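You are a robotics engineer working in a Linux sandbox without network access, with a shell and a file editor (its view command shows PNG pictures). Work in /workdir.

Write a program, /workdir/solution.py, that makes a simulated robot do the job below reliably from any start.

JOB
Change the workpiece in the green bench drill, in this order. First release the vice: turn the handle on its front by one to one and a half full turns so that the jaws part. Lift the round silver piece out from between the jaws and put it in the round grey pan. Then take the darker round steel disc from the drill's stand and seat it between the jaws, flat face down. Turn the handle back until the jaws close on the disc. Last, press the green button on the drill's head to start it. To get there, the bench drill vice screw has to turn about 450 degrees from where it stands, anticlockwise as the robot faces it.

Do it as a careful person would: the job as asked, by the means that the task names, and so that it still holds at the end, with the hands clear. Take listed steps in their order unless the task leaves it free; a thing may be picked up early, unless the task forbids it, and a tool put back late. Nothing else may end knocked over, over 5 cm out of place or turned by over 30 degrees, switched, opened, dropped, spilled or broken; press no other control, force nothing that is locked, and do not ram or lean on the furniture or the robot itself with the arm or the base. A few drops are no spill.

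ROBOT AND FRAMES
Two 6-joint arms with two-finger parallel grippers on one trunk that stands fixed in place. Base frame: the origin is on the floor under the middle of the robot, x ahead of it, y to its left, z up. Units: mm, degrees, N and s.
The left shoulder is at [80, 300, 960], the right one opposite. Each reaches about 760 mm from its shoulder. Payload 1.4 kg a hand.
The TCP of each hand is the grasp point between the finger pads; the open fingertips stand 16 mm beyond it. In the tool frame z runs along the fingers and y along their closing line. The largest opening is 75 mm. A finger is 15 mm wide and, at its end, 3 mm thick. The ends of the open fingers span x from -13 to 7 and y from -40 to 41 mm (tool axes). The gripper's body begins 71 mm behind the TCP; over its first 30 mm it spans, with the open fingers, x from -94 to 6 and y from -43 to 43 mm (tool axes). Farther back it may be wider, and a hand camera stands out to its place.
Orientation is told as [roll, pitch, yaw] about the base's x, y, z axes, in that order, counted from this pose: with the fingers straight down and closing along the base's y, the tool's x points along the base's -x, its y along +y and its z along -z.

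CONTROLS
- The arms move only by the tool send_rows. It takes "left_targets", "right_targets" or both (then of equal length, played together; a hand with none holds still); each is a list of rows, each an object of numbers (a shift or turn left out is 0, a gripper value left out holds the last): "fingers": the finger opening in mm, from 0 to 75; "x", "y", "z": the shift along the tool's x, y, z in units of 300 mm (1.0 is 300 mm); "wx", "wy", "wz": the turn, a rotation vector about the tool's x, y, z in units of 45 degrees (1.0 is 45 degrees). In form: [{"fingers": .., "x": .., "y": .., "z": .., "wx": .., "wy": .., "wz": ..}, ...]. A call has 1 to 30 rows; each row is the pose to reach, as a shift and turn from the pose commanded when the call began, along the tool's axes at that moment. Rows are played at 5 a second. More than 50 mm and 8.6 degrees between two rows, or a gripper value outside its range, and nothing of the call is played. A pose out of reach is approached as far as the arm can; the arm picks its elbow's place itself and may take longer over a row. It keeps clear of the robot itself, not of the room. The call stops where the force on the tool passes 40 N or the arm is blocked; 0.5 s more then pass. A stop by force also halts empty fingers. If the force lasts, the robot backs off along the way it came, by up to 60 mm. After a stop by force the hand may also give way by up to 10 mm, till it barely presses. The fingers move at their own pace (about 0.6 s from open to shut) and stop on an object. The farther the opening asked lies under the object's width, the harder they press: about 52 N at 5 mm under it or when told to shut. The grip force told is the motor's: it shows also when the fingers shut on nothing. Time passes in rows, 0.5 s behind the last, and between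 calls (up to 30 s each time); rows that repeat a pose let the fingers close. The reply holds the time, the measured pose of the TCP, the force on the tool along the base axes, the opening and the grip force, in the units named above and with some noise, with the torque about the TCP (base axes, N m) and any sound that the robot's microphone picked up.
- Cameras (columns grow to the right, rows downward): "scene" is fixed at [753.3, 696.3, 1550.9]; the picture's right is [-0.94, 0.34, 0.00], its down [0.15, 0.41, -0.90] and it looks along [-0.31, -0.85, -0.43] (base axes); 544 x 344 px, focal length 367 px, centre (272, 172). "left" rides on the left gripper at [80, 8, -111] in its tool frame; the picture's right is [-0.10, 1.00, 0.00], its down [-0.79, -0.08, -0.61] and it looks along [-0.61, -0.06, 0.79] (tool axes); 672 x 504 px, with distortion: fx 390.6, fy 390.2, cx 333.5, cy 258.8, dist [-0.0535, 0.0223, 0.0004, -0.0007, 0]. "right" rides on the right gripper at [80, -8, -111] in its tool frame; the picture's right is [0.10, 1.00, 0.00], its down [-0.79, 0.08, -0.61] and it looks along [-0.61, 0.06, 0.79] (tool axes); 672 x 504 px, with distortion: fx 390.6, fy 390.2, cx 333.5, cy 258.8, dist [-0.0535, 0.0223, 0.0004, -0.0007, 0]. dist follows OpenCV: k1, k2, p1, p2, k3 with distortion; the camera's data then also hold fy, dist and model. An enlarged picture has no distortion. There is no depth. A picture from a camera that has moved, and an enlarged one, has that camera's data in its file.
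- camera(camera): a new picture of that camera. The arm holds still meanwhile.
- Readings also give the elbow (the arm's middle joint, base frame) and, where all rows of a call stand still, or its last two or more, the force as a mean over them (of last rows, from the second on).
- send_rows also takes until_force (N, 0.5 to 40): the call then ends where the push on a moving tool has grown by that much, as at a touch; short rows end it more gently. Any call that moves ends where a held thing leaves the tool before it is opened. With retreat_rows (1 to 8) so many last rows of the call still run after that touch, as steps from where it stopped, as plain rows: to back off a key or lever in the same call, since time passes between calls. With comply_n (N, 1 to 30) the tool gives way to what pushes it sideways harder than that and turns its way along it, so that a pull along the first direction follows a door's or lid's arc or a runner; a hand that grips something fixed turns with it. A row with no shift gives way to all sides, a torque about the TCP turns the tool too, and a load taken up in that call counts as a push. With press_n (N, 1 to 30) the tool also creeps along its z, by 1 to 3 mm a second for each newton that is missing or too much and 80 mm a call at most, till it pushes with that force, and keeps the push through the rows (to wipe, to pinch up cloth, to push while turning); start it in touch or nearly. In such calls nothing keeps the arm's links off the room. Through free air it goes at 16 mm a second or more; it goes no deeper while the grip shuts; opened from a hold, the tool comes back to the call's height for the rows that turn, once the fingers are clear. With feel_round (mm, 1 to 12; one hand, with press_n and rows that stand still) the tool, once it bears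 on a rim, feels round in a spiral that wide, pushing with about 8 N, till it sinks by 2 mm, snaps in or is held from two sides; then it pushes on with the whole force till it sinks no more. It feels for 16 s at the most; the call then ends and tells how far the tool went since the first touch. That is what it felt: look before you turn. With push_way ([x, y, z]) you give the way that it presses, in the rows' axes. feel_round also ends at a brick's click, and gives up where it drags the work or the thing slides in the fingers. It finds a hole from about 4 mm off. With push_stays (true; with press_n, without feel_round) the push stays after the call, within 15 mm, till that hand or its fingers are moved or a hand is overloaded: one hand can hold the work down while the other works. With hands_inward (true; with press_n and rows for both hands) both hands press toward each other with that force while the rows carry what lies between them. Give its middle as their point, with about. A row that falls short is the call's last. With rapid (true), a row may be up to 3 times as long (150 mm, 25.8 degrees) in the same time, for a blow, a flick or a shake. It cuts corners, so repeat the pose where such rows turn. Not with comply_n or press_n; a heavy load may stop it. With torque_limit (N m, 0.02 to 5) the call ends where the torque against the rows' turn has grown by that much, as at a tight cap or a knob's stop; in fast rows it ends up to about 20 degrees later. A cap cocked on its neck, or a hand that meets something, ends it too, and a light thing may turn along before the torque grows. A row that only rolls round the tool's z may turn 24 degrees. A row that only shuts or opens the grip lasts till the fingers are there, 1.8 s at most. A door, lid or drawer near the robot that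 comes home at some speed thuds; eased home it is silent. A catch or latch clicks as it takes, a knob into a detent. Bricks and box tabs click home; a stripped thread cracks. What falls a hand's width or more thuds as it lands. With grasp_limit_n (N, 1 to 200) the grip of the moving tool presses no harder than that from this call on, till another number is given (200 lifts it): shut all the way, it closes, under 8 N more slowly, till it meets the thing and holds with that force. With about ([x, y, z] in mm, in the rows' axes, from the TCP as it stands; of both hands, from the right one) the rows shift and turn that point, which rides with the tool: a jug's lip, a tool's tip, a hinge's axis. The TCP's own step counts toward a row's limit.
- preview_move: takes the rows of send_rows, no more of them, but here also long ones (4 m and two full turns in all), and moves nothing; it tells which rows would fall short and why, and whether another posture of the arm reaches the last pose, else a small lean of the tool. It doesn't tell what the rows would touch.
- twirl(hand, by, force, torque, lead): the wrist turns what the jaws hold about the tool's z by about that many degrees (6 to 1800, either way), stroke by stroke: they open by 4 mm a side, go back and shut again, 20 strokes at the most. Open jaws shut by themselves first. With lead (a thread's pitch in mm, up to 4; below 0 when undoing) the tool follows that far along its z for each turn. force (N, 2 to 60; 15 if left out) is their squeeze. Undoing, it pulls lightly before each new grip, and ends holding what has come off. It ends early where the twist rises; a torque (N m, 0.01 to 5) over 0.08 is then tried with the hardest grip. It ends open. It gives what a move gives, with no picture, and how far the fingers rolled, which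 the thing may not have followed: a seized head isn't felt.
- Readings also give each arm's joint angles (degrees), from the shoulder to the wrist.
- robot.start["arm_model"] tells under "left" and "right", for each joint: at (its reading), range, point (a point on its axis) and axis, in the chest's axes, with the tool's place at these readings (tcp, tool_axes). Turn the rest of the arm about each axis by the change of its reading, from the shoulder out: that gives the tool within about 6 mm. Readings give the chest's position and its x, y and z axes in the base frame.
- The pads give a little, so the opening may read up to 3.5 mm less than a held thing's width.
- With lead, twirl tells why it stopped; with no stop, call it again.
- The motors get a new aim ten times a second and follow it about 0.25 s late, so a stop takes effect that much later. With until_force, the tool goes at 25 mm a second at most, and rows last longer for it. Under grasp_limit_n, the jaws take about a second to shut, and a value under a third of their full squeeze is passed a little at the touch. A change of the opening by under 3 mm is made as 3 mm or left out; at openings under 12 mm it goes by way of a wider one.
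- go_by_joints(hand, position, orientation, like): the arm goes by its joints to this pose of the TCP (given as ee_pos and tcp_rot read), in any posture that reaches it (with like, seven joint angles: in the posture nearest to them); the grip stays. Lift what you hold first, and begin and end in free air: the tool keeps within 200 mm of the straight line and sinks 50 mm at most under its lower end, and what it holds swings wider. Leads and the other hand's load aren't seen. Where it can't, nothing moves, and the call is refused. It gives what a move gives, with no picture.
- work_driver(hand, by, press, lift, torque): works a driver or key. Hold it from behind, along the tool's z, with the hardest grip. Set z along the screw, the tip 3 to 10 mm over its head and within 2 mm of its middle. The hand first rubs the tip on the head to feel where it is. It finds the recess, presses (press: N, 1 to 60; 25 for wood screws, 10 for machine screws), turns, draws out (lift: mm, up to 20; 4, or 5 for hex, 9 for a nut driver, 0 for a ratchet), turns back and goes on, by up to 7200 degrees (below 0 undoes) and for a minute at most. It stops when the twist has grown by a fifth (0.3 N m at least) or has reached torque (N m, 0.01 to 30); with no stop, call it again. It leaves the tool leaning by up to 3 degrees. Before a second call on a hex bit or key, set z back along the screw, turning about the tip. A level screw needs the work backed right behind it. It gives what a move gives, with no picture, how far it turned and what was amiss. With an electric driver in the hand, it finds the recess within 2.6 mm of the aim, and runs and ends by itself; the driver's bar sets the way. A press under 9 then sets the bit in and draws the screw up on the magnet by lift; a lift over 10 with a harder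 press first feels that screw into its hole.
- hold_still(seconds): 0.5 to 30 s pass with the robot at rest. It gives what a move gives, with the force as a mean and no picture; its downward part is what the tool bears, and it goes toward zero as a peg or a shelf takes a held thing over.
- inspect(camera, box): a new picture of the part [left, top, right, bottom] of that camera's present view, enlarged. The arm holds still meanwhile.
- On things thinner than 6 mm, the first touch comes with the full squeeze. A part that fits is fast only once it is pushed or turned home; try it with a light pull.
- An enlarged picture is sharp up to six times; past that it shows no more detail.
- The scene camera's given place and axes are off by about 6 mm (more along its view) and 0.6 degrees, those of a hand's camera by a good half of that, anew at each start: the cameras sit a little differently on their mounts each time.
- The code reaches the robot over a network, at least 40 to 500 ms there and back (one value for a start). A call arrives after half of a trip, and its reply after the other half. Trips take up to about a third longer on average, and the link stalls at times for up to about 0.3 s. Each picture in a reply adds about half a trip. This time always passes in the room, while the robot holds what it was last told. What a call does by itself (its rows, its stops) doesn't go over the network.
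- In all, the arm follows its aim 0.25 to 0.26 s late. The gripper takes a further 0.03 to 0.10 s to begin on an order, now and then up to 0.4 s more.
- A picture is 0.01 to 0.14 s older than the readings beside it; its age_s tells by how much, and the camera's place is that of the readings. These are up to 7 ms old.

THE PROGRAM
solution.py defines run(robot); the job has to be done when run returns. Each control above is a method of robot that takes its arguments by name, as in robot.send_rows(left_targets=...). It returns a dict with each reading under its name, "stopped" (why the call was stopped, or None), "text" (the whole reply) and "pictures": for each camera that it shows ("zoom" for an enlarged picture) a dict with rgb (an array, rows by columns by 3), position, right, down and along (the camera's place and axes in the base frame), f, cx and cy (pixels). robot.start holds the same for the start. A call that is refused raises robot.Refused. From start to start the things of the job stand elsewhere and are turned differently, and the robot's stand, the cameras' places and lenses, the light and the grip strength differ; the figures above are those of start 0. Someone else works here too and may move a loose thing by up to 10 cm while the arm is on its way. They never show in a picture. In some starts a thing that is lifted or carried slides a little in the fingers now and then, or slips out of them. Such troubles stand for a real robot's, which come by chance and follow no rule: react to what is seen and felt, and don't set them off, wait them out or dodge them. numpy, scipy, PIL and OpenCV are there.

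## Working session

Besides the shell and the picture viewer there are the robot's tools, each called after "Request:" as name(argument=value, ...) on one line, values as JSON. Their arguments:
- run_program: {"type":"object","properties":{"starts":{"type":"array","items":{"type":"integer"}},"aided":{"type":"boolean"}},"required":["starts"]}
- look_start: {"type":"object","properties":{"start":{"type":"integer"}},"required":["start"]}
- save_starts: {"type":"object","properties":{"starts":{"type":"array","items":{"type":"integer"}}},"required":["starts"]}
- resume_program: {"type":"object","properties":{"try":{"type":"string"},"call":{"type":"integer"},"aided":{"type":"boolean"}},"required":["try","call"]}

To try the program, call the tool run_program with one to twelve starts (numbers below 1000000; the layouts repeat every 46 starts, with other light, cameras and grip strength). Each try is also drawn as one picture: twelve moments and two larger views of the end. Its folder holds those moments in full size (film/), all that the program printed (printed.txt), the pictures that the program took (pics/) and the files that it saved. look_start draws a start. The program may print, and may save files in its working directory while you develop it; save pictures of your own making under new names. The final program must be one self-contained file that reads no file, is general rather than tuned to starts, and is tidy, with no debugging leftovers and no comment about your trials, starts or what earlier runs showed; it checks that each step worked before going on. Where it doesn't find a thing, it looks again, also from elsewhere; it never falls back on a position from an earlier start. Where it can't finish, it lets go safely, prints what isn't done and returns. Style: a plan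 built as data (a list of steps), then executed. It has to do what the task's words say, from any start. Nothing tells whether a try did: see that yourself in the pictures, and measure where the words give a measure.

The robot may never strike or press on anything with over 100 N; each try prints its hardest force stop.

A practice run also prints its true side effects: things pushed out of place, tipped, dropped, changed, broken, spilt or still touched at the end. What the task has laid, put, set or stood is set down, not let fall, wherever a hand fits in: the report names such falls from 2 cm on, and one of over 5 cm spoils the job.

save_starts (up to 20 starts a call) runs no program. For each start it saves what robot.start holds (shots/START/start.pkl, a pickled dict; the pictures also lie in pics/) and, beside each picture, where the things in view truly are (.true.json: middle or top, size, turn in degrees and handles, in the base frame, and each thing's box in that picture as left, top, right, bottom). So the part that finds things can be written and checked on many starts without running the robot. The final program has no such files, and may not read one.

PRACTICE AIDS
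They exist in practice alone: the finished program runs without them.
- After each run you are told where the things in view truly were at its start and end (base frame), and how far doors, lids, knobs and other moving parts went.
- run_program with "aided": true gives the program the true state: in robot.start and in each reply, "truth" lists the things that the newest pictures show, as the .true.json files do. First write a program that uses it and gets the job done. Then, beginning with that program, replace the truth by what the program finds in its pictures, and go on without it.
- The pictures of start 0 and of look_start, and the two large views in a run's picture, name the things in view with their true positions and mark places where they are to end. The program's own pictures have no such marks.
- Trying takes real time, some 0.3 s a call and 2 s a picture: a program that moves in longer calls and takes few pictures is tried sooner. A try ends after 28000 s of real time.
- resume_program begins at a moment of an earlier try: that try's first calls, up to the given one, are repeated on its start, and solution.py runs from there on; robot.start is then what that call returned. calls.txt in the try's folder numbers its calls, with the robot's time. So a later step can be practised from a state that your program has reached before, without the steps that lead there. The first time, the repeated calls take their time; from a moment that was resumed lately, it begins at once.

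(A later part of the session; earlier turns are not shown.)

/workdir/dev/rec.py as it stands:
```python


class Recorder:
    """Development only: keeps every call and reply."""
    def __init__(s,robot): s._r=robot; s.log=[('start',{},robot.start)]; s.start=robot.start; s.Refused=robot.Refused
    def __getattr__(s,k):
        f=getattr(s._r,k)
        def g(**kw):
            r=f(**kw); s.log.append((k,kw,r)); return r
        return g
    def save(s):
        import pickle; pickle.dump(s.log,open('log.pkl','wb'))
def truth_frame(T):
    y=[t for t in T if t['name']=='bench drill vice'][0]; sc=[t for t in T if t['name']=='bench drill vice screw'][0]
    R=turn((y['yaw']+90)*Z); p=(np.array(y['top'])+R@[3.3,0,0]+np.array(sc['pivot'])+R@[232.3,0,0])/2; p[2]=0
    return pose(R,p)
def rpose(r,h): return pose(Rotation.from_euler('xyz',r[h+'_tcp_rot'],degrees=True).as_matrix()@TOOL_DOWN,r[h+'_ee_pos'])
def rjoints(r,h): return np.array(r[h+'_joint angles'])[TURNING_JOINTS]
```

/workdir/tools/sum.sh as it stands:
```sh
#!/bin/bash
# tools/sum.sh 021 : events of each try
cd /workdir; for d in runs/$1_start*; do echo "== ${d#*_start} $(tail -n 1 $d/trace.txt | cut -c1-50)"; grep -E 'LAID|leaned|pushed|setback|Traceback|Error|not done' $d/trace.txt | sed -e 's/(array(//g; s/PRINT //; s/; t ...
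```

Request:
run_program(starts=[46,47,48,51,53,54,59,67,74,76,79,111], aided=true)

```text
start 46: the program ran to its end; ended at 842 s after 403 calls; force stops 0; side effects: none; picture: runs/021_start46/film.png
truly, at the start (base frame, mm): bench drill vice screw middle [522.0, -3.0, 908.0], turned to 450.0 degrees (shut -2700.0, open 4095.0); aluminium billet middle [727.0, -78.0, 924.0], turned -180.0 degrees; drip pan top [488.0, -125.0, 774.0], turned -108.0 degrees; steel billet middle [416.0, 6.0, 780.0], turned -53.0 degrees; bench drill vice top [726.0, -77.0, 910.0], turned -110.0 degrees; bench drill start button middle [683.0, -38.0, 1240.0], slid to -0.0 (shut 0.0, open 4.0); drip pan middle [488.0, -125.0, 790.0], turned -108.0 degrees; bench drill vice jaw middle [636.0, -45.0, 908.0], slid to 5.0 (shut -30.0, open 46.0); bench drill spindle middle [729.0, -79.0, 1093.0], turned to 0.0 degrees (shut 0.0, open 360.0)
truly, at the end (base frame, mm): bench drill vice screw middle [523.0, -2.0, 905.0], turned to 713.6 degrees (shut -2700.0, open 4095.0); aluminium billet middle [497.0, -122.0, 788.0], turned -117.0 degrees; drip pan top [488.0, -125.0, 774.0], turned -108.0 degrees; steel billet middle [728.0, -82.0, 920.0], turned 21.0 degrees; bench drill vice top [726.0, -77.0, 910.0], turned -110.0 degrees; bench drill start button middle [683.0, -38.0, 1240.0], slid to -0.0 (shut 0.0, open 4.0); drip pan middle [488.0, -125.0, 790.0], turned -108.0 degrees; bench drill vice jaw middle [638.0, -46.0, 908.0], slid to 7.9 (shut -30.0, open 46.0)
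truly, parts that move: bench drill vice screw turns from -2700 (shut) to 4095 (open) degrees: 450 at the start, -1.7 to 713.7 on the way, 713.6 at the end; bench drill start button slides from 0 (shut) to 4 (open) mm: -0 at the start, -0 to 2.9 on the way, -0 at the end; bench drill vice jaw slides from -30 (shut) to 46 (open) mm: 5 at the start, 0 to 7.9 on the way, 7.9 at the end; bench drill spindle turns from 0 (shut) to 360 (open) degrees: 0 at the start, 0 to 29302 on the way, 29302 at the end; bench drill stop button slides from 0 (shut) to 4 (open) mm: -0 at the start, -0 to -0 on the way, -0 at the end; bench drill quill slides from 0 (shut) to 85 (open) mm: -0 at the start, -0 to -0 on the way, 0 at the end; bench drill feed lever turns from 0 (shut) to 140 (open) degrees: -0 at the start, -0 to -0 on the way, -0 at the end

start 47: the program ran to its end; ended at 670 s after 283 calls; force stops 0; side effects: billet tipped; picture: runs/021_start47/film.png
truly, at the start (base frame, mm): bench drill vice screw middle [513.0, 14.0, 908.0], turned to 450.0 degrees (shut -2700.0, open 4095.0); aluminium billet middle [718.0, 90.0, 924.0], turned 131.0 degrees; drip pan top [542.0, -67.0, 774.0], turned 108.0 degrees; steel billet middle [352.0, 37.0, 780.0], turned 92.0 degrees; bench drill vice top [709.0, 105.0, 910.0], turned -65.0 degrees; bench drill start button middle [651.0, 102.0, 1240.0], slid to -0.0 (shut 0.0, open 4.0); drip pan middle [542.0, -67.0, 790.0], turned 108.0 degrees; bench drill vice jaw middle [623.0, 64.0, 908.0], slid to 5.0 (shut -30.0, open 46.0); bench drill spindle middle [713.0, 106.0, 1093.0], turned to 0.0 degrees (shut 0.0, open 360.0)
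truly, at the end (base frame, mm): bench drill vice screw middle [512.0, 15.0, 905.0], turned to -0.4 degrees (shut -2700.0, open 4095.0); aluminium billet middle [547.0, -63.0, 788.0], turned -113.0 degrees; drip pan top [542.0, -67.0, 774.0], turned 108.0 degrees; steel billet middle [470.0, 18.0, 790.0], turned 42.0 degrees; bench drill vice top [709.0, 105.0, 910.0], turned -65.0 degrees; bench drill start button middle [651.0, 102.0, 1240.0], slid to -0.0 (shut 0.0, open 4.0); drip pan middle [542.0, -67.0, 790.0], turned 108.0 degrees; bench drill vice jaw middle [618.0, 62.0, 908.0], slid to -0.0 (shut -30.0, open 46.0); bench drill spindle middle [713.0, 106.0, 1093.0], turned to -0.7 degrees (shut 0.0, open 360.0)
truly, parts that move: bench drill vice screw turns from -2700 (shut) to 4095 (open) degrees: 450 at the start, -0.4 to 450.1 on the way, -0.4 at the end; bench drill start button slides from 0 (shut) to 4 (open) mm: -0 at the start, -0 to -0 on the way, -0 at the end; bench drill vice jaw slides from -30 (shut) to 46 (open) mm: 5 at the start, -0 to 5 on the way, -0 at the end; bench drill spindle turns from 0 (shut) to 360 (open) degrees: 0 at the start, -0.7 to 0 on the way, -0.7 at the end; bench drill quill slides from 0 (shut) to 85 (open) mm: -0 at the start, -0 to -0 on the way, 0 at the end; bench drill stop button slides from 0 (shut) to 4 (open) mm: -0 at the start, -0 to -0 on the way, -0 at the end; bench drill feed lever turns from 0 (shut) to 140 (open) degrees: -0 at the start, -0 to -0 on the way, -0 at the end

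start 48: the program ran to its end; ended at 891 s after 460 calls; force stops 1, the hardest at 40 N; side effects: none; picture: runs/021_start48/film.png
truly, at the start (base frame, mm): bench drill vice screw middle [472.0, -3.0, 908.0], turned to 450.0 degrees (shut -2700.0, open 4095.0); aluminium billet middle [677.0, -78.0, 924.0], turned -180.0 degrees; drip pan top [406.0, -127.0, 774.0], turned -24.0 degrees; steel billet middle [399.0, 78.0, 780.0], turned 46.0 degrees; bench drill vice top [676.0, -77.0, 910.0], turned -110.0 degrees; bench drill start button middle [633.0, -38.0, 1240.0], slid to -0.0 (shut 0.0, open 4.0); drip pan middle [406.0, -127.0, 790.0], turned -24.0 degrees; bench drill vice jaw middle [586.0, -45.0, 908.0], slid to 5.0 (shut -30.0, open 46.0); bench drill spindle middle [679.0, -79.0, 1093.0], turned to 0.0 degrees (shut 0.0, open 360.0)
truly, at the end (base frame, mm): bench drill vice screw middle [473.0, -2.0, 905.0], turned to 713.5 degrees (shut -2700.0, open 4095.0); aluminium billet middle [412.0, -132.0, 788.0], turned -125.0 degrees; drip pan top [407.0, -128.0, 774.0], turned -24.0 degrees; steel billet middle [680.0, -78.0, 920.0], turned -155.0 degrees; bench drill vice top [676.0, -77.0, 910.0], turned -110.0 degrees; bench drill start button middle [633.0, -38.0, 1240.0], slid to -0.0 (shut 0.0, open 4.0); drip pan middle [407.0, -128.0, 790.0], turned -24.0 degrees; bench drill vice jaw middle [588.0, -46.0, 908.0], slid to 7.9 (shut -30.0, open 46.0); bench drill spindle middle [679.0, -79.0, 1093.0], turned to 76057.0 degrees (shut 0.0, open 360.0)
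truly, parts that move: bench drill vice screw turns from -2700 (shut) to 4095 (open) degrees: 450 at the start, 1.4 to 713.6 on the way, 713.5 at the end; bench drill start button slides from 0 (shut) to 4 (open) mm: -0 at the start, -0 to 3.2 on the way, -0 at the end; bench drill vice jaw slides from -30 (shut) to 46 (open) mm: 5 at the start, 0 to 7.9 on the way, 7.9 at the end; bench drill spindle turns from 0 (shut) to 360 (open) degrees: 0 at the start, 0 to 76057 on the way, 76057 at the end; bench drill stop button slides from 0 (shut) to 4 (open) mm: -0 at the start, -0 to -0 on the way, -0 at the end; bench drill quill slides from 0 (shut) to 85 (open) mm: -0 at the start, -0 to -0 on the way, 0 at the end; bench drill feed lever turns from 0 (shut) to 140 (open) degrees: -0 at the start, -0 to -0 on the way, -0 at the end

start 51: the program ran to its end; ended at 807 s after 382 calls; force stops 0; side effects: billet tipped; picture: runs/021_start51/film.png
truly, at the start (base frame, mm): bench drill vice screw middle [472.0, 47.0, 908.0], turned to 450.0 degrees (shut -2700.0, open 4095.0); aluminium billet middle [677.0, -28.0, 924.0], turned -180.0 degrees; drip pan top [472.0, -69.0, 774.0], turned -39.0 degrees; steel billet middle [463.0, 70.0, 780.0], turned 135.0 degrees; bench drill vice top [676.0, -27.0, 910.0], turned -110.0 degrees; bench drill start button middle [633.0, 12.0, 1240.0], slid to -0.0 (shut 0.0, open 4.0); drip pan middle [472.0, -69.0, 790.0], turned -39.0 degrees; bench drill vice jaw middle [586.0, 5.0, 908.0], slid to 5.0 (shut -30.0, open 46.0); bench drill spindle middle [679.0, -29.0, 1093.0], turned to 0.0 degrees (shut 0.0, open 360.0)
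truly, at the end (base frame, mm): bench drill vice screw middle [473.0, 48.0, 905.0], turned to 713.8 degrees (shut -2700.0, open 4095.0); aluminium billet middle [481.0, -66.0, 788.0], turned -104.0 degrees; drip pan top [472.0, -69.0, 774.0], turned -39.0 degrees; steel billet middle [680.0, -26.0, 920.0], turned 119.0 degrees; bench drill vice top [676.0, -27.0, 910.0], turned -110.0 degrees; bench drill start button middle [633.0, 12.0, 1240.0], slid to -0.0 (shut 0.0, open 4.0); drip pan middle [472.0, -69.0, 790.0], turned -39.0 degrees; bench drill vice jaw middle [588.0, 4.0, 908.0], slid to 7.9 (shut -30.0, open 46.0); bench drill spindle middle [679.0, -29.0, 1093.0], turned to 80995.7 degrees (shut 0.0, open 360.0)
truly, parts that move: bench drill vice screw turns from -2700 (shut) to 4095 (open) degrees: 450 at the start, -2.7 to 713.9 on the way, 713.8 at the end; bench drill start button slides from 0 (shut) to 4 (open) mm: -0 at the start, -0 to 2.4 on the way, -0 at the end; bench drill vice jaw slides from -30 (shut) to 46 (open) mm: 5 at the start, -0 to 7.9 on the way, 7.9 at the end; bench drill spindle turns from 0 (shut) to 360 (open) degrees: 0 at the start, 0 to 80995.7 on the way, 80995.7 at the end; bench drill stop button slides from 0 (shut) to 4 (open) mm: -0 at the start, -0 to -0 on the way, -0 at the end; bench drill quill slides from 0 (shut) to 85 (open) mm: -0 at the start, -0 to -0 on the way, 0 at the end; bench drill feed lever turns from 0 (shut) to 140 (open) degrees: -0 at the start, -0 to -0 on the way, -0 at the end

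start 53: the program ran to its end; ended at 756 s after 310 calls; force stops 0; side effects: billet tipped; picture: runs/021_start53/film.png
truly, at the start (base frame, mm): bench drill vice screw middle [572.0, -53.0, 908.0], turned to 450.0 degrees (shut -2700.0, open 4095.0); aluminium billet middle [777.0, -128.0, 924.0], turned -180.0 degrees; drip pan top [505.0, -117.0, 774.0], turned 165.0 degrees; steel billet middle [635.0, 76.0, 780.0], turned 59.0 degrees; bench drill vice top [776.0, -127.0, 910.0], turned -110.0 degrees; bench drill start button middle [733.0, -88.0, 1240.0], slid to -0.0 (shut 0.0, open 4.0); drip pan middle [505.0, -117.0, 790.0], turned 165.0 degrees; bench drill vice jaw middle [686.0, -95.0, 908.0], slid to 5.0 (shut -30.0, open 46.0)
truly, at the end (base frame, mm): bench drill vice screw middle [573.0, -52.0, 905.0], turned to -0.2 degrees (shut -2700.0, open 4095.0); aluminium billet middle [518.0, -117.0, 788.0], turned -120.0 degrees; drip pan top [506.0, -118.0, 774.0], turned 165.0 degrees; steel billet middle [607.0, -262.0, 790.0], turned -7.0 degrees; bench drill vice top [776.0, -127.0, 910.0], turned -110.0 degrees; bench drill start button middle [733.0, -88.0, 1240.0], slid to -0.0 (shut 0.0, open 4.0); drip pan middle [506.0, -118.0, 790.0], turned 165.0 degrees; bench drill vice jaw middle [681.0, -93.0, 908.0], slid to -0.0 (shut -30.0, open 46.0)
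truly, parts that move: bench drill vice screw turns from -2700 (shut) to 4095 (open) degrees: 450 at the start, -0.2 to 450.1 on the way, -0.2 at the end; bench drill start button slides from 0 (shut) to 4 (open) mm: -0 at the start, -0 to -0 on the way, -0 at the end; bench drill vice jaw slides from -30 (shut) to 46 (open) mm: 5 at the start, -0 to 5 on the way, -0 at the end; bench drill spindle turns from 0 (shut) to 360 (open) degrees: 0 at the start, 0 to 0 on the way, 0 at the end; bench drill stop button slides from 0 (shut) to 4 (open) mm: -0 at the start, -0 to -0 on the way, -0 at the end; bench drill feed lever turns from 0 (shut) to 140 (open) degrees: -0 at the start, -0 to -0 on the way, -0 at the end; bench drill quill slides from 0 (shut) to 85 (open) mm: -0 at the start, -0 to -0 on the way, -0 at the end

start 54: the program ran to its end; ended at 684 s after 362 calls; force stops 0; side effects: none; picture: runs/021_start54/film.png
truly, at the start (base frame, mm): bench drill vice screw middle [513.0, -57.0, 908.0], turned to 450.0 degrees (shut -2700.0, open 4095.0); aluminium billet middle [711.0, 35.0, 924.0], turned -135.0 degrees; steel billet middle [499.0, -13.0, 780.0], turned 111.0 degrees; bench drill vice top [709.0, 34.0, 910.0], turned -65.0 degrees; bench drill start button middle [651.0, 32.0, 1240.0], slid to -0.0 (shut 0.0, open 4.0); drip pan middle [551.0, -142.0, 790.0], turned 49.0 degrees; bench drill vice jaw middle [623.0, -6.0, 908.0], slid to 5.0 (shut -30.0, open 46.0)
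truly, at the end (base frame, mm): bench drill vice screw middle [512.0, -56.0, 905.0], turned to 713.1 degrees (shut -2700.0, open 4095.0); aluminium billet middle [554.0, -150.0, 788.0], turned 38.0 degrees; drip pan top [551.0, -142.0, 774.0], turned 49.0 degrees; steel billet middle [713.0, 35.0, 920.0], turned 144.0 degrees; bench drill vice top [709.0, 34.0, 910.0], turned -65.0 degrees; bench drill start button middle [651.0, 32.0, 1240.0], slid to -0.0 (shut 0.0, open 4.0); drip pan middle [551.0, -142.0, 790.0], turned 49.0 degrees; bench drill vice jaw middle [625.0, -5.0, 908.0], slid to 7.9 (shut -30.0, open 46.0)
truly, parts that move: bench drill vice screw turns from -2700 (shut) to 4095 (open) degrees: 450 at the start, -2.7 to 713.1 on the way, 713.1 at the end; bench drill start button slides from 0 (shut) to 4 (open) mm: -0 at the start, -0 to 3.1 on the way, -0 at the end; bench drill vice jaw slides from -30 (shut) to 46 (open) mm: 5 at the start, -0 to 7.9 on the way, 7.9 at the end; bench drill spindle turns from 0 (shut) to 360 (open) degrees: 0 at the start, 0 to 26093.2 on the way, 26093.2 at the end; bench drill quill slides from 0 (shut) to 85 (open) mm: -0 at the start, -0 to -0 on the way, 0 at the end; bench drill stop button slides from 0 (shut) to 4 (open) mm: -0 at the start, -0 to -0 on the way, -0 at the end; bench drill feed lever turns from 0 (shut) to 140 (open) degrees: -0 at the start, -0 to -0 on the way, -0 at the end

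start 59: the program ran to its end; ended at 712 s after 350 calls; force stops 0; side effects: billet tipped; picture: runs/021_start59/film.png
truly, at the start (base frame, mm): bench drill vice screw middle [522.0, 47.0, 908.0], turned to 450.0 degrees (shut -2700.0, open 4095.0); aluminium billet middle [727.0, -28.0, 924.0], turned -180.0 degrees; drip pan top [446.0, -24.0, 774.0], turned -167.0 degrees; steel billet middle [487.0, 160.0, 780.0], turned 98.0 degrees; bench drill vice top [726.0, -27.0, 910.0], turned -110.0 degrees; bench drill start button middle [683.0, 12.0, 1240.0], slid to -0.0 (shut 0.0, open 4.0); drip pan middle [446.0, -24.0, 790.0], turned -167.0 degrees; bench drill vice jaw middle [636.0, 5.0, 908.0], slid to 5.0 (shut -30.0, open 46.0)
truly, at the end (base frame, mm): bench drill vice screw middle [523.0, 48.0, 905.0], turned to 710.9 degrees (shut -2700.0, open 4095.0); aluminium billet middle [453.0, -20.0, 788.0], turned -173.0 degrees; drip pan top [446.0, -24.0, 774.0], turned -167.0 degrees; steel billet middle [729.0, -29.0, 920.0], turned 69.0 degrees; bench drill vice top [726.0, -27.0, 910.0], turned -110.0 degrees; bench drill start button middle [683.0, 12.0, 1240.0], slid to -0.0 (shut 0.0, open 4.0); drip pan middle [446.0, -24.0, 790.0], turned -167.0 degrees; bench drill vice jaw middle [638.0, 4.0, 908.0], slid to 7.9 (shut -30.0, open 46.0)
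truly, parts that move: bench drill vice screw turns from -2700 (shut) to 4095 (open) degrees: 450 at the start, -3.7 to 710.9 on the way, 710.9 at the end; bench drill start button slides from 0 (shut) to 4 (open) mm: -0 at the start, -0 to 2.9 on the way, -0 at the end; bench drill vice jaw slides from -30 (shut) to 46 (open) mm: 5 at the start, -0 to 7.9 on the way, 7.9 at the end; bench drill spindle turns from 0 (shut) to 360 (open) degrees: 0 at the start, 0 to 22582 on the way, 22582 at the end; bench drill stop button slides from 0 (shut) to 4 (open) mm: -0 at the start, -0 to -0 on the way, -0 at the end; bench drill feed lever turns from 0 (shut) to 140 (open) degrees: -0 at the start, -0 to -0 on the way, -0 at the end; bench drill quill slides from 0 (shut) to 85 (open) mm: -0 at the start, -0 to -0 on the way, -0 at the end

start 67: the program ran to its end; ended at 742 s after 360 calls; force stops 0; side effects: none; picture: runs/021_start67/film.png
truly, at the start (base frame, mm): bench drill vice screw middle [472.0, -53.0, 908.0], turned to 450.0 degrees (shut -2700.0, open 4095.0); aluminium billet middle [677.0, -128.0, 924.0], turned -180.0 degrees; drip pan top [386.0, -169.0, 774.0], turned -17.0 degrees; steel billet middle [374.0, 43.0, 780.0], turned -14.0 degrees; bench drill vice top [676.0, -127.0, 910.0], turned -110.0 degrees; bench drill start button middle [633.0, -88.0, 1240.0], slid to -0.0 (shut 0.0, open 4.0); drip pan middle [386.0, -169.0, 790.0], turned -17.0 degrees; bench drill vice jaw middle [586.0, -95.0, 908.0], slid to 5.0 (shut -30.0, open 46.0); bench drill spindle middle [679.0, -129.0, 1093.0], turned to 0.0 degrees (shut 0.0, open 360.0); bench drill quill middle [679.0, -129.0, 1175.0], slid to -0.0 (shut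 0.0, open 85.0); bench drill stop button middle [617.0, -130.0, 1240.0], slid to -0.0 (shut 0.0, open 4.0)
truly, at the end (base frame, mm): bench drill vice screw middle [473.0, -52.0, 905.0], turned to 712.4 degrees (shut -2700.0, open 4095.0); aluminium billet middle [385.0, -165.0, 788.0], turned 25.0 degrees; drip pan top [386.0, -169.0, 774.0], turned -17.0 degrees; steel billet middle [681.0, -125.0, 920.0], turned 142.0 degrees; bench drill vice top [676.0, -127.0, 910.0], turned -110.0 degrees; bench drill start button middle [633.0, -88.0, 1240.0], slid to -0.0 (shut 0.0, open 4.0); drip pan middle [386.0, -169.0, 790.0], turned -17.0 degrees; bench drill vice jaw middle [588.0, -96.0, 908.0], slid to 7.9 (shut -30.0, open 46.0); bench drill spindle middle [679.0, -129.0, 1093.0], turned to 83717.3 degrees (shut 0.0, open 360.0); bench drill quill middle [679.0, -129.0, 1175.0], slid to 0.0 (shut 0.0, open 85.0)
truly, parts that move: bench drill vice screw turns from -2700 (shut) to 4095 (open) degrees: 450 at the start, 0.2 to 712.4 on the way, 712.4 at the end; bench drill start button slides from 0 (shut) to 4 (open) mm: -0 at the start, -0 to 2.4 on the way, -0 at the end; bench drill vice jaw slides from -30 (shut) to 46 (open) mm: 5 at the start, 0 to 7.9 on the way, 7.9 at the end; bench drill spindle turns from 0 (shut) to 360 (open) degrees: 0 at the start, 0 to 83717.3 on the way, 83717.3 at the end; bench drill quill slides from 0 (shut) to 85 (open) mm: -0 at the start, -0 to -0 on the way, 0 at the end; bench drill stop button slides from 0 (shut) to 4 (open) mm: -0 at the start, -0 to -0 on the way, -0 at the end; bench drill feed lever turns from 0 (shut) to 140 (open) degrees: -0 at the start, -0 to -0 on the way, -0 at the end

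start 74: the program ran to its end; ended at 733 s after 368 calls; force stops 0; side effects: none; picture: runs/021_start74/film.png
truly, at the start (base frame, mm): bench drill vice screw middle [522.0, -53.0, 908.0], turned to 450.0 degrees (shut -2700.0, open 4095.0); aluminium billet middle [727.0, -128.0, 924.0], turned -180.0 degrees; drip pan top [422.0, -114.0, 774.0], turned -1.0 degrees; steel billet middle [546.0, 9.0, 780.0], turned 57.0 degrees; bench drill vice top [726.0, -127.0, 910.0], turned -110.0 degrees; bench drill start button middle [683.0, -88.0, 1240.0], slid to -0.0 (shut 0.0, open 4.0); drip pan middle [422.0, -114.0, 790.0], turned -1.0 degrees; bench drill vice jaw middle [636.0, -95.0, 908.0], slid to 5.0 (shut -30.0, open 46.0); bench drill spindle middle [729.0, -129.0, 1093.0], turned to 0.0 degrees (shut 0.0, open 360.0)
truly, at the end (base frame, mm): bench drill vice screw middle [523.0, -52.0, 905.0], turned to 713.6 degrees (shut -2700.0, open 4095.0); aluminium billet middle [425.0, -118.0, 788.0], turned 38.0 degrees; drip pan top [422.0, -114.0, 774.0], turned -1.0 degrees; steel billet middle [729.0, -130.0, 920.0], turned 57.0 degrees; bench drill vice top [726.0, -127.0, 910.0], turned -110.0 degrees; bench drill start button middle [683.0, -88.0, 1240.0], slid to -0.0 (shut 0.0, open 4.0); drip pan middle [422.0, -114.0, 790.0], turned -1.0 degrees; bench drill vice jaw middle [638.0, -96.0, 908.0], slid to 7.9 (shut -30.0, open 46.0); bench drill spindle middle [729.0, -129.0, 1093.0], turned to 76073.3 degrees (shut 0.0, open 360.0)
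truly, parts that move: bench drill vice screw turns from -2700 (shut) to 4095 (open) degrees: 450 at the start, -5 to 713.7 on the way, 713.6 at the end; bench drill start button slides from 0 (shut) to 4 (open) mm: -0 at the start, -0 to 3 on the way, -0 at the end; bench drill vice jaw slides from -30 (shut) to 46 (open) mm: 5 at the start, -0.1 to 7.9 on the way, 7.9 at the end; bench drill spindle turns from 0 (shut) to 360 (open) degrees: 0 at the start, 0 to 76073.3 on the way, 76073.3 at the end; bench drill quill slides from 0 (shut) to 85 (open) mm: -0 at the start, -0 to -0 on the way, 0 at the end; bench drill feed lever turns from 0 (shut) to 140 (open) degrees: -0 at the start, -0 to -0 on the way, -0 at the end; bench drill stop button slides from 0 (shut) to 4 (open) mm: -0 at the start, -0 to -0 on the way, -0 at the end

start 76: the program ran to its end; ended at 737 s after 404 calls; force stops 0; side effects: none; picture: runs/021_start76/film.png
truly, at the start (base frame, mm): bench drill vice screw middle [553.0, -28.0, 908.0], turned to 450.0 degrees (shut -2700.0, open 4095.0); aluminium billet middle [628.0, 177.0, 924.0], turned -90.0 degrees; drip pan top [620.0, -111.0, 774.0], turned 166.0 degrees; steel billet middle [496.0, 42.0, 780.0], turned -32.0 degrees; bench drill vice top [627.0, 176.0, 910.0], turned -20.0 degrees; bench drill start button middle [588.0, 133.0, 1240.0], slid to -0.0 (shut 0.0, open 4.0); bench drill vice jaw middle [595.0, 86.0, 908.0], slid to 5.0 (shut -30.0, open 46.0); drip pan middle [620.0, -111.0, 790.0], turned 166.0 degrees; bench drill spindle middle [629.0, 179.0, 1093.0], turned to 0.0 degrees (shut 0.0, open 360.0); bench drill quill middle [629.0, 179.0, 1175.0], slid to -0.0 (shut 0.0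, open 85.0)
truly, at the end (base frame, mm): bench drill vice screw middle [552.0, -27.0, 905.0], turned to 712.8 degrees (shut -2700.0, open 4095.0); aluminium billet middle [621.0, -115.0, 788.0], turned -121.0 degrees; drip pan top [620.0, -111.0, 774.0], turned 166.0 degrees; steel billet middle [629.0, 179.0, 920.0], turned 28.0 degrees; bench drill vice top [627.0, 176.0, 910.0], turned -20.0 degrees; bench drill start button middle [588.0, 133.0, 1240.0], slid to -0.0 (shut 0.0, open 4.0); bench drill vice jaw middle [596.0, 88.0, 908.0], slid to 7.9 (shut -30.0, open 46.0); drip pan middle [620.0, -111.0, 790.0], turned 166.0 degrees; bench drill spindle middle [629.0, 179.0, 1093.0], turned to 83347.7 degrees (shut 0.0, open 360.0); bench drill quill middle [629.0, 179.0, 1175.0], slid to 0.0 (shut 0.0, open 85.0)
truly, parts that move: bench drill vice screw turns from -2700 (shut) to 4095 (open) degrees: 450 at the start, 0.5 to 712.9 on the way, 712.8 at the end; bench drill start button slides from 0 (shut) to 4 (open) mm: -0 at the start, -0 to 2.4 on the way, -0 at the end; bench drill vice jaw slides from -30 (shut) to 46 (open) mm: 5 at the start, 0 to 7.9 on the way, 7.9 at the end; bench drill spindle turns from 0 (shut) to 360 (open) degrees: 0 at the start, 0 to 83347.7 on the way, 83347.7 at the end; bench drill quill slides from 0 (shut) to 85 (open) mm: -0 at the start, -0 to -0 on the way, 0 at the end; bench drill stop button slides from 0 (shut) to 4 (open) mm: -0 at the start, -0 to -0 on the way, -0 at the end; bench drill feed lever turns from 0 (shut) to 140 (open) degrees: -0 at the start, -0 to -0 on the way, -0 at the end

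start 79: the program ran to its end; ended at 820 s after 350 calls; force stops 0; side effects: none; picture: runs/021_start79/film.png
truly, at the start (base frame, mm): bench drill vice screw middle [513.0, -57.0, 908.0], turned to 450.0 degrees (shut -2700.0, open 4095.0); aluminium billet middle [711.0, 35.0, 924.0], turned -135.0 degrees; drip pan top [564.0, -177.0, 774.0], turned 156.0 degrees; steel billet middle [517.0, -35.0, 780.0], turned -36.0 degrees; bench drill vice top [709.0, 34.0, 910.0], turned -65.0 degrees; bench drill start button middle [651.0, 32.0, 1240.0], slid to -0.0 (shut 0.0, open 4.0); drip pan middle [564.0, -177.0, 790.0], turned 156.0 degrees; bench drill vice jaw middle [623.0, -6.0, 908.0], slid to 5.0 (shut -30.0, open 46.0)
truly, at the end (base frame, mm): bench drill vice screw middle [512.0, -56.0, 905.0], turned to 713.4 degrees (shut -2700.0, open 4095.0); aluminium billet middle [564.0, -175.0, 788.0], turned -55.0 degrees; drip pan top [564.0, -177.0, 774.0], turned 156.0 degrees; steel billet middle [713.0, 36.0, 920.0], turned 95.0 degrees; bench drill vice top [709.0, 34.0, 910.0], turned -65.0 degrees; bench drill start button middle [651.0, 32.0, 1240.0], slid to -0.0 (shut 0.0, open 4.0); drip pan middle [564.0, -177.0, 790.0], turned 156.0 degrees; bench drill vice jaw middle [625.0, -5.0, 908.0], slid to 7.9 (shut -30.0, open 46.0)
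truly, parts that move: bench drill vice screw turns from -2700 (shut) to 4095 (open) degrees: 450 at the start, -2.7 to 713.5 on the way, 713.4 at the end; bench drill start button slides from 0 (shut) to 4 (open) mm: -0 at the start, -0 to 2.4 on the way, -0 at the end; bench drill vice jaw slides from -30 (shut) to 46 (open) mm: 5 at the start, -0 to 7.9 on the way, 7.9 at the end; bench drill spindle turns from 0 (shut) to 360 (open) degrees: 0 at the start, 0 to 45732.4 on the way, 45732.4 at the end; bench drill quill slides from 0 (shut) to 85 (open) mm: -0 at the start, -0 to -0 on the way, 0 at the end; bench drill stop button slides from 0 (shut) to 4 (open) mm: -0 at the start, -0 to -0 on the way, -0 at the end; bench drill feed lever turns from 0 (shut) to 140 (open) degrees: -0 at the start, -0 to -0 on the way, -0 at the end

start 111: the program ran to its end; ended at 1246 s after 388 calls; force stops 0; side effects: billet tipped; picture: runs/021_start111/film.png
truly, at the start (base frame, mm): bench drill vice screw middle [572.0, 47.0, 908.0], turned to 450.0 degrees (shut -2700.0, open 4095.0); aluminium billet middle [777.0, -28.0, 924.0], turned -180.0 degrees; drip pan top [574.0, -21.0, 774.0], turned -94.0 degrees; steel billet middle [458.0, 82.0, 780.0], turned 155.0 degrees; bench drill vice top [776.0, -27.0, 910.0], turned -110.0 degrees; bench drill start button middle [733.0, 12.0, 1240.0], slid to -0.0 (shut 0.0, open 4.0); drip pan middle [574.0, -21.0, 790.0], turned -94.0 degrees; bench drill vice jaw middle [686.0, 5.0, 908.0], slid to 5.0 (shut -30.0, open 46.0)
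truly, at the end (base frame, mm): bench drill vice screw middle [573.0, 48.0, 905.0], turned to 0.4 degrees (shut -2700.0, open 4095.0); aluminium billet middle [569.0, -31.0, 788.0], turned -36.0 degrees; drip pan top [573.0, -22.0, 774.0], turned -93.0 degrees; steel billet middle [472.0, -205.0, 790.0], turned -155.0 degrees; bench drill vice top [776.0, -27.0, 910.0], turned -110.0 degrees; bench drill start button middle [733.0, 12.0, 1240.0], slid to -0.0 (shut 0.0, open 4.0); drip pan middle [573.0, -22.0, 790.0], turned -93.0 degrees; bench drill vice jaw middle [681.0, 7.0, 908.0], slid to 0.0 (shut -30.0, open 46.0)
truly, parts that move: bench drill vice screw turns from -2700 (shut) to 4095 (open) degrees: 450 at the start, 0.4 to 450 on the way, 0.4 at the end; bench drill start button slides from 0 (shut) to 4 (open) mm: -0 at the start, -0 to -0 on the way, -0 at the end; bench drill vice jaw slides from -30 (shut) to 46 (open) mm: 5 at the start, 0 to 5 on the way, 0 at the end; bench drill spindle turns from 0 (shut) to 360 (open) degrees: 0 at the start, 0 to 0 on the way, 0 at the end; bench drill stop button slides from 0 (shut) to 4 (open) mm: -0 at the start, -0 to -0 on the way, -0 at the end; bench drill quill slides from 0 (shut) to 85 (open) mm: -0 at the start, -0 to -0 on the way, -0 at the end; bench drill feed lever turns from 0 (shut) to 140 (open) degrees: -0 at the start, -0 to -0 on the way, -0 at the end
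```

```bash
cd /workdir
tools/sum.sh 021 | cut -c1-110 | grep -v 'not done' | uniq -f1
```

```text
== 111 [388] real time 2725.7 cpu 572.7
[104] LAID silver piece 0.01 [-257.9, -180.8,  766. ]), 90)
[131] leaned [-226.3, -293.8,  770. ]), 0) [-339.5,   -6.2,  770. ]), 0)
[173] LAID steel disc 0.01 [-228.2, -271.1,  764. ]), 90)
[197] setback: the steel disc is nowhere to be seen
== 46 [403] real time 1927.53 cpu 195.03
[101] LAID silver piece 0.07 [-227.4, -267.6,  763. ]), 90)
[127] setback: the silver piece is nowhere to be seen
[156] leaned [ -55.4, -228.4,  770. ]), 0) [-323.1,  -27.9,  770. ]), 0)
[201] LAID steel disc 0.06 [-303. ,  -48.2,  766. ]), 90)
[228] leaned [-203.2, -120.5,  774. ]), 0) [ -99.9, -231.9,  770. ]), 0)
[259] setback: the right arm was stopped:  the held thing left the tool
== 47 [283] real time 1544.71 cpu 209.61
[68] setback: the left arm was stopped:  the held thing left the tool
[121] LAID silver piece 0.06 [-223.4, -270.2,  768. ]), 90)
[162] leaned [-244.3, -225.1,  770. ]), 0) [-355.8,   89.5,  770. ]), 0)
[210] LAID steel disc 0.01 [-256.9,   22.4,  762. ]), 90)
[228] setback: the steel disc is no longer where it was
== 48 [460] real time 2026.71 cpu 217.27
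[60] setback: the handle is not where it should be
[129] LAID silver piece 0.08 [-228.4, -276.5,  768. ]), 90)
[156] setback: the silver piece is nowhere to be seen
[183] leaned [ -98.5, -238.8,  770. ]), 0) [-316.8,   51. ,  770. ]), 0)
[229] LAID steel disc 0.05 [-144.2, -244.8,  768. ]), 90)
[254] leaned [-232.7, -141.9,  774. ]), 0) [ -45.2, -221.5,  770. ]), 0)
[293] setback: the right arm was stopped:  the held thing left the tool
[386] setback: the handle is not where it should be
== 51 [382] real time 1892.6 cpu 190.98
[119] LAID silver piece 0.05 [-215.6, -270.8,  764. ]), 90)
[157] leaned [-232.4, -268.4,  770. ]), 180) [-236.8,   18.4,  770. ]), 0)
[194] pushed steel disc to [-298.4  -17.6  770. ] true [-294.3,  -16.4,  770. ]), 0)
[213] LAID steel disc 0.01 [-309.4,  -10.1,  767. ]), 90)
[237] leaned [-173.3, -103.2,  774. ]), 180) [-310.3,  -45.6,  770. ]), 0)
== 53 [310] real time 1732.94 cpu 272.21
[101] LAID silver piece 0.05 [-226.4, -267.3,  767. ]), 90)
[133] leaned [-238.7, -271.7,  770. ]), 0) [-205.4,  142.7,  770. ]), 0)
[168] pushed steel disc to [-217.8  107.   770. ] true [-213.3,  108.9,  770. ]), 0)
[178] pushed steel disc to [-232.3   76.4  770. ] true [-229.3,   79.7,  770. ]), 0)
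[191] pushed steel disc to [-210.  114.  770.] true [-211.9,  105.1,  770. ]), 0)
[202] pushed steel disc to [-231.8   70.5  770. ] true [-230.,   73.,  770.]), 0)
[210] pushed steel disc to [-279.9   26.2  770. ] true [-273.7,   26.3,  770. ]), 0)
[221] pushed steel disc to [-333.8   -7.5  770. ] true [-332.5,   -7.9,  770. ]), 0)
[242] LAID steel disc 0.01 [-116.1, -184.5,  769. ]), 90)
[263] setback: the steel disc is no longer where it was
== 54 [362] real time 1599.23 cpu 142.86
[103] LAID silver piece 0.05 [-244. , -226.9,  762. ]), 90)
[134] leaned [-245.8, -278. ,  770. ]), 0) [-213.9,   45.9,  770. ]), 0)
[172] pushed steel disc to [-164.7   97.5  770. ] true [-166.3,   88.8,  770. ]), 0)
[193] LAID steel disc 0.12 [-212.5,   93.8,  762. ]), 90)
[222] leaned [-222. , -101.5,  774. ]), 0) [-341.8,   43.8,  770. ]), 0)
== 59 [350] real time 1645.87 cpu 137.92
[109] LAID silver piece 0.08 [-196.3, -212.7,  764. ]), 90)
[135] leaned [-236.8, -271. ,  770. ]), 180) [-292. ,   94.1,  770. ]), 0)
[180] LAID steel disc 0.08 [-338.6,   40.9,  770. ]), 90)
[212] leaned [-262.4,  -86.7,  774. ]), 180) [-343.5,   45.6,  770. ]), 0)
== 67 [360] real time 1743.54 cpu 171.22
[103] LAID silver piece 0.08 [-221.6, -271.9,  765. ]), 90)
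[129] setback: the right arm was stopped:  the held thing left the tool
[187] LAID steel disc 0.09 [-342. ,   47.2,  764. ]), 90)
[215] leaned [-263.9, -135.1,  774. ]), 0) [-134.9, -235. ,  770. ]), 0)
== 74 [368] real time 1690.74 cpu 169.84
[72] setback: the right arm was stopped:  the held thing left the tool
[99] LAID silver piece 0.05 [-342. ,   47.2,  764. ]), 90)
[124] leaned [-340.8,   49.7,  770. ]), 0) [-219.1,   66.4,  770. ]), 0)
[160] pushed steel disc to [-201.4  101.9  770. ] true [-199.,   96.,  770.]), 0)
[185] LAID steel disc 0.01 [-170.4,  102.2,  763. ]), 90)
[225] leaned [-289.4,  -94.4,  774. ]), 0) [-338.1,   45.4,  770. ]), 0)
== 76 [404] real time 1765.64 cpu 153.51
[117] LAID silver piece 0.0 [-339.9,   41.5,  765. ]), 90)
[147] leaned [-343.1,   44.6,  770. ]), 0) [-174.2,   77.4,  770. ]), 0)
[201] LAID steel disc 0.09 [-337.8,   44.4,  766. ]), 90)
[231] leaned [-278.9,  -93.8,  774. ]), 0) [-342.6,   45.9,  770. ]), 0)
== 79 [350] real time 1782.79 cpu 154.33
[104] LAID silver piece 0.05 [-338.3,   46.5,  762. ]), 90)
[136] leaned [-241.8, -274.3,  770. ]), 0) [-206.9,   18.4,  770. ]), 0)
[171] pushed steel disc to [-173.9   79.5  770. ] true [-172.6,   75.2,  770. ]), 0)
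[190] LAID steel disc 0.09 [-342.3,   45.1,  763. ]), 90)
[214] leaned [-223.5, -128.4,  774. ]), 0) [-225.2, -276.5,  770. ]), 0)
```

```bash
cd /workdir; for s in 47 53; do echo == $s; grep -E 'located|setback' runs/021_start$s/trace.txt | tail -n 15 | sed -e 's/(array(//g; s/PRINT //' | cut -c1-110; done; grep -E '^\[(22[78])\] (search|look)' runs/021_start47/trace.txt | cut -c1-150 | tail -n 3;  grep -E '^\[(26[23])\] (search|look)' runs/021_start53/trace.txt | cut -c1-150 | tail -n 3
```

```text
== 47
[212] located pan [-228.   -85.9  770. ] None true [-227.5,  -85.1,  770. ]), 0)
[224] located steel disc [-259.4   22.3  770. ] 105.94 true [-256.9,   22.4,  762. ]), 90)
[228] setback: the steel disc is no longer where it was
[232] located steel disc [-258.9   23.2  770. ] 108.34 true [-256.9,   22.4,  762. ]), 90)
[235] setback: the steel disc is no longer where it was
[239] located steel disc [-262.1   21.5  770. ] 106.04 true [-256.9,   22.4,  762. ]), 90)
[242] setback: the steel disc is no longer where it was
[252] located steel disc [-261.4   23.2  770. ] 115.29 true [-256.9,   22.4,  762. ]), 90)
[255] setback: the steel disc is no longer where it was
[259] located steel disc [-262.5   23.1  770. ] 107.58 true [-256.9,   22.4,  762. ]), 90)
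[262] setback: the steel disc is no longer where it was
[272] located steel disc [-261.4   23.3  770. ] 115.23 true [-256.9,   22.4,  762. ]), 90)
[275] setback: the steel disc is no longer where it was
[279] located steel disc [-262.7   22.9  770. ] 107.13 true [-256.9,   22.4,  762. ]), 90)
[282] setback: the steel disc is no longer where it was
== 53
[244] located pan [-259.8  -83.8  770. ] None true [-260.2,  -83.8,  770. ]), 0)
[260] located steel disc [-116.2 -185.7  770. ] 106.48 true [-116.1, -184.5,  769. ]), 90)
[263] setback: the steel disc is no longer where it was
[270] located steel disc [-117.7 -185.5  770. ] 102.15 true [-116.1, -184.5,  769. ]), 90)
[272] setback: the steel disc is no longer where it was
[275] located steel disc [-116.3 -185.1  770. ] 105.69 true [-116.1, -184.5,  769. ]), 90)
[277] setback: the steel disc is no longer where it was
[284] located steel disc [-117.1 -185.5  770. ] 103.35 true [-116.1, -184.5,  769. ]), 90)
[286] setback: the steel disc is no longer where it was
[293] located steel disc [-118.  -185.2  770. ] 100.87 true [-116.1, -184.5,  769. ]), 90)
[295] setback: the steel disc is no longer where it was
[298] located steel disc [-119.7 -185.7  770. ] 106.21 true [-116.1, -184.5,  769. ]), 90)
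[300] setback: the steel disc is no longer where it was
[307] located steel disc [-118.4 -185.1  770. ] 100.9 true [-116.1, -184.5,  769. ]), 90)
[309] setback: the steel disc is no longer where it was
[228] look#49 left sup 0.39 236 nudge [ 0.1 -1.2 -1.8  0.  -0.2 -0.3] tool [-251.2  131.5  854.7]
[228] search steel disc [(0.06, [-254.4, 5.0, 770.0], 100), (0.06, [-257.7, 22.4, 770.0], 108)] true (array([-256.9,   22.4,  762. ]), 90)
[263] look#56 right sup 0.41 327 nudge [-0.7 -1.7 -2.2  0.2 -0.2  0.1] tool [-122.9 -235.9  855.9]
[263] search steel disc [(0.03, [-116.7, -181.9, 770.0], 109), (0.03, [-116.7, -181.4, 770.0], 110)] true (array([-116.1, -184.5,  769. ]), 90)
```

```bash
cd /workdir && cat build.sh && wc -l src/*.py && ls dev tools && ls runs 2>/dev/null | tail -30
```

```text
#!/bin/bash
# ./build.sh -> final ; ./build.sh dev/eN.py -> traced development build
cd /workdir
if [ -z "$1" ]; then cat src/*.py > solution.py; else cat src/*.py dev/rec.py dev/trace.py $1 > solution.py; fi
python -c "import ast;ast.parse(open('solution.py').read())"
  137 src/10_geometry.py
  117 src/20_model.py
  326 src/30_vision.py
  179 src/40_arm.py
  202 src/50_control.py
  104 src/60_bench.py
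  193 src/70_worker.py
  531 src/80_skills.py
   40 src/90_plan.py
 1829 total
dev:
base.py
cal1.py
cal2.py
cal3.py
cal4.py
cal5.py
cal6.py
drop.py
e1.py
e2.py
e3.py
e4.py
e5.py
err1.py
err2.py
fake.py
fric.py
fric2.py
fric3.py
fric4.py
full.py
lay.py
mock.py
model0.py
plan1.py
plan2.py
plan3.py
plan4.py
plan5.py
plan6.py
plan7.py
rec.py
t_crop.py
t_exam.py
t_feat.py
t_feat2.py
t_lie.py
t_piece.py
t_scene.py
t_search.py
trace.py

tools:
carry.py
evid.py
feas.py
grid.py
load.py
looks.py
mont.py
plot.py
sl.sh
sub.py
sum.sh
tab.py
vis.py
019_start3
019_start31
019_start39
019_start4
019_start6
019_start9
020_start49
020_start50
020_start52
020_start55
020_start56
020_start58
020_start62
020_start63
020_start65
020_start68
020_start77
020_start85
021_start111
021_start46
021_start47
021_start48
021_start51
021_start53
021_start54
021_start59
021_start67
021_start74
021_start76
021_start79
```

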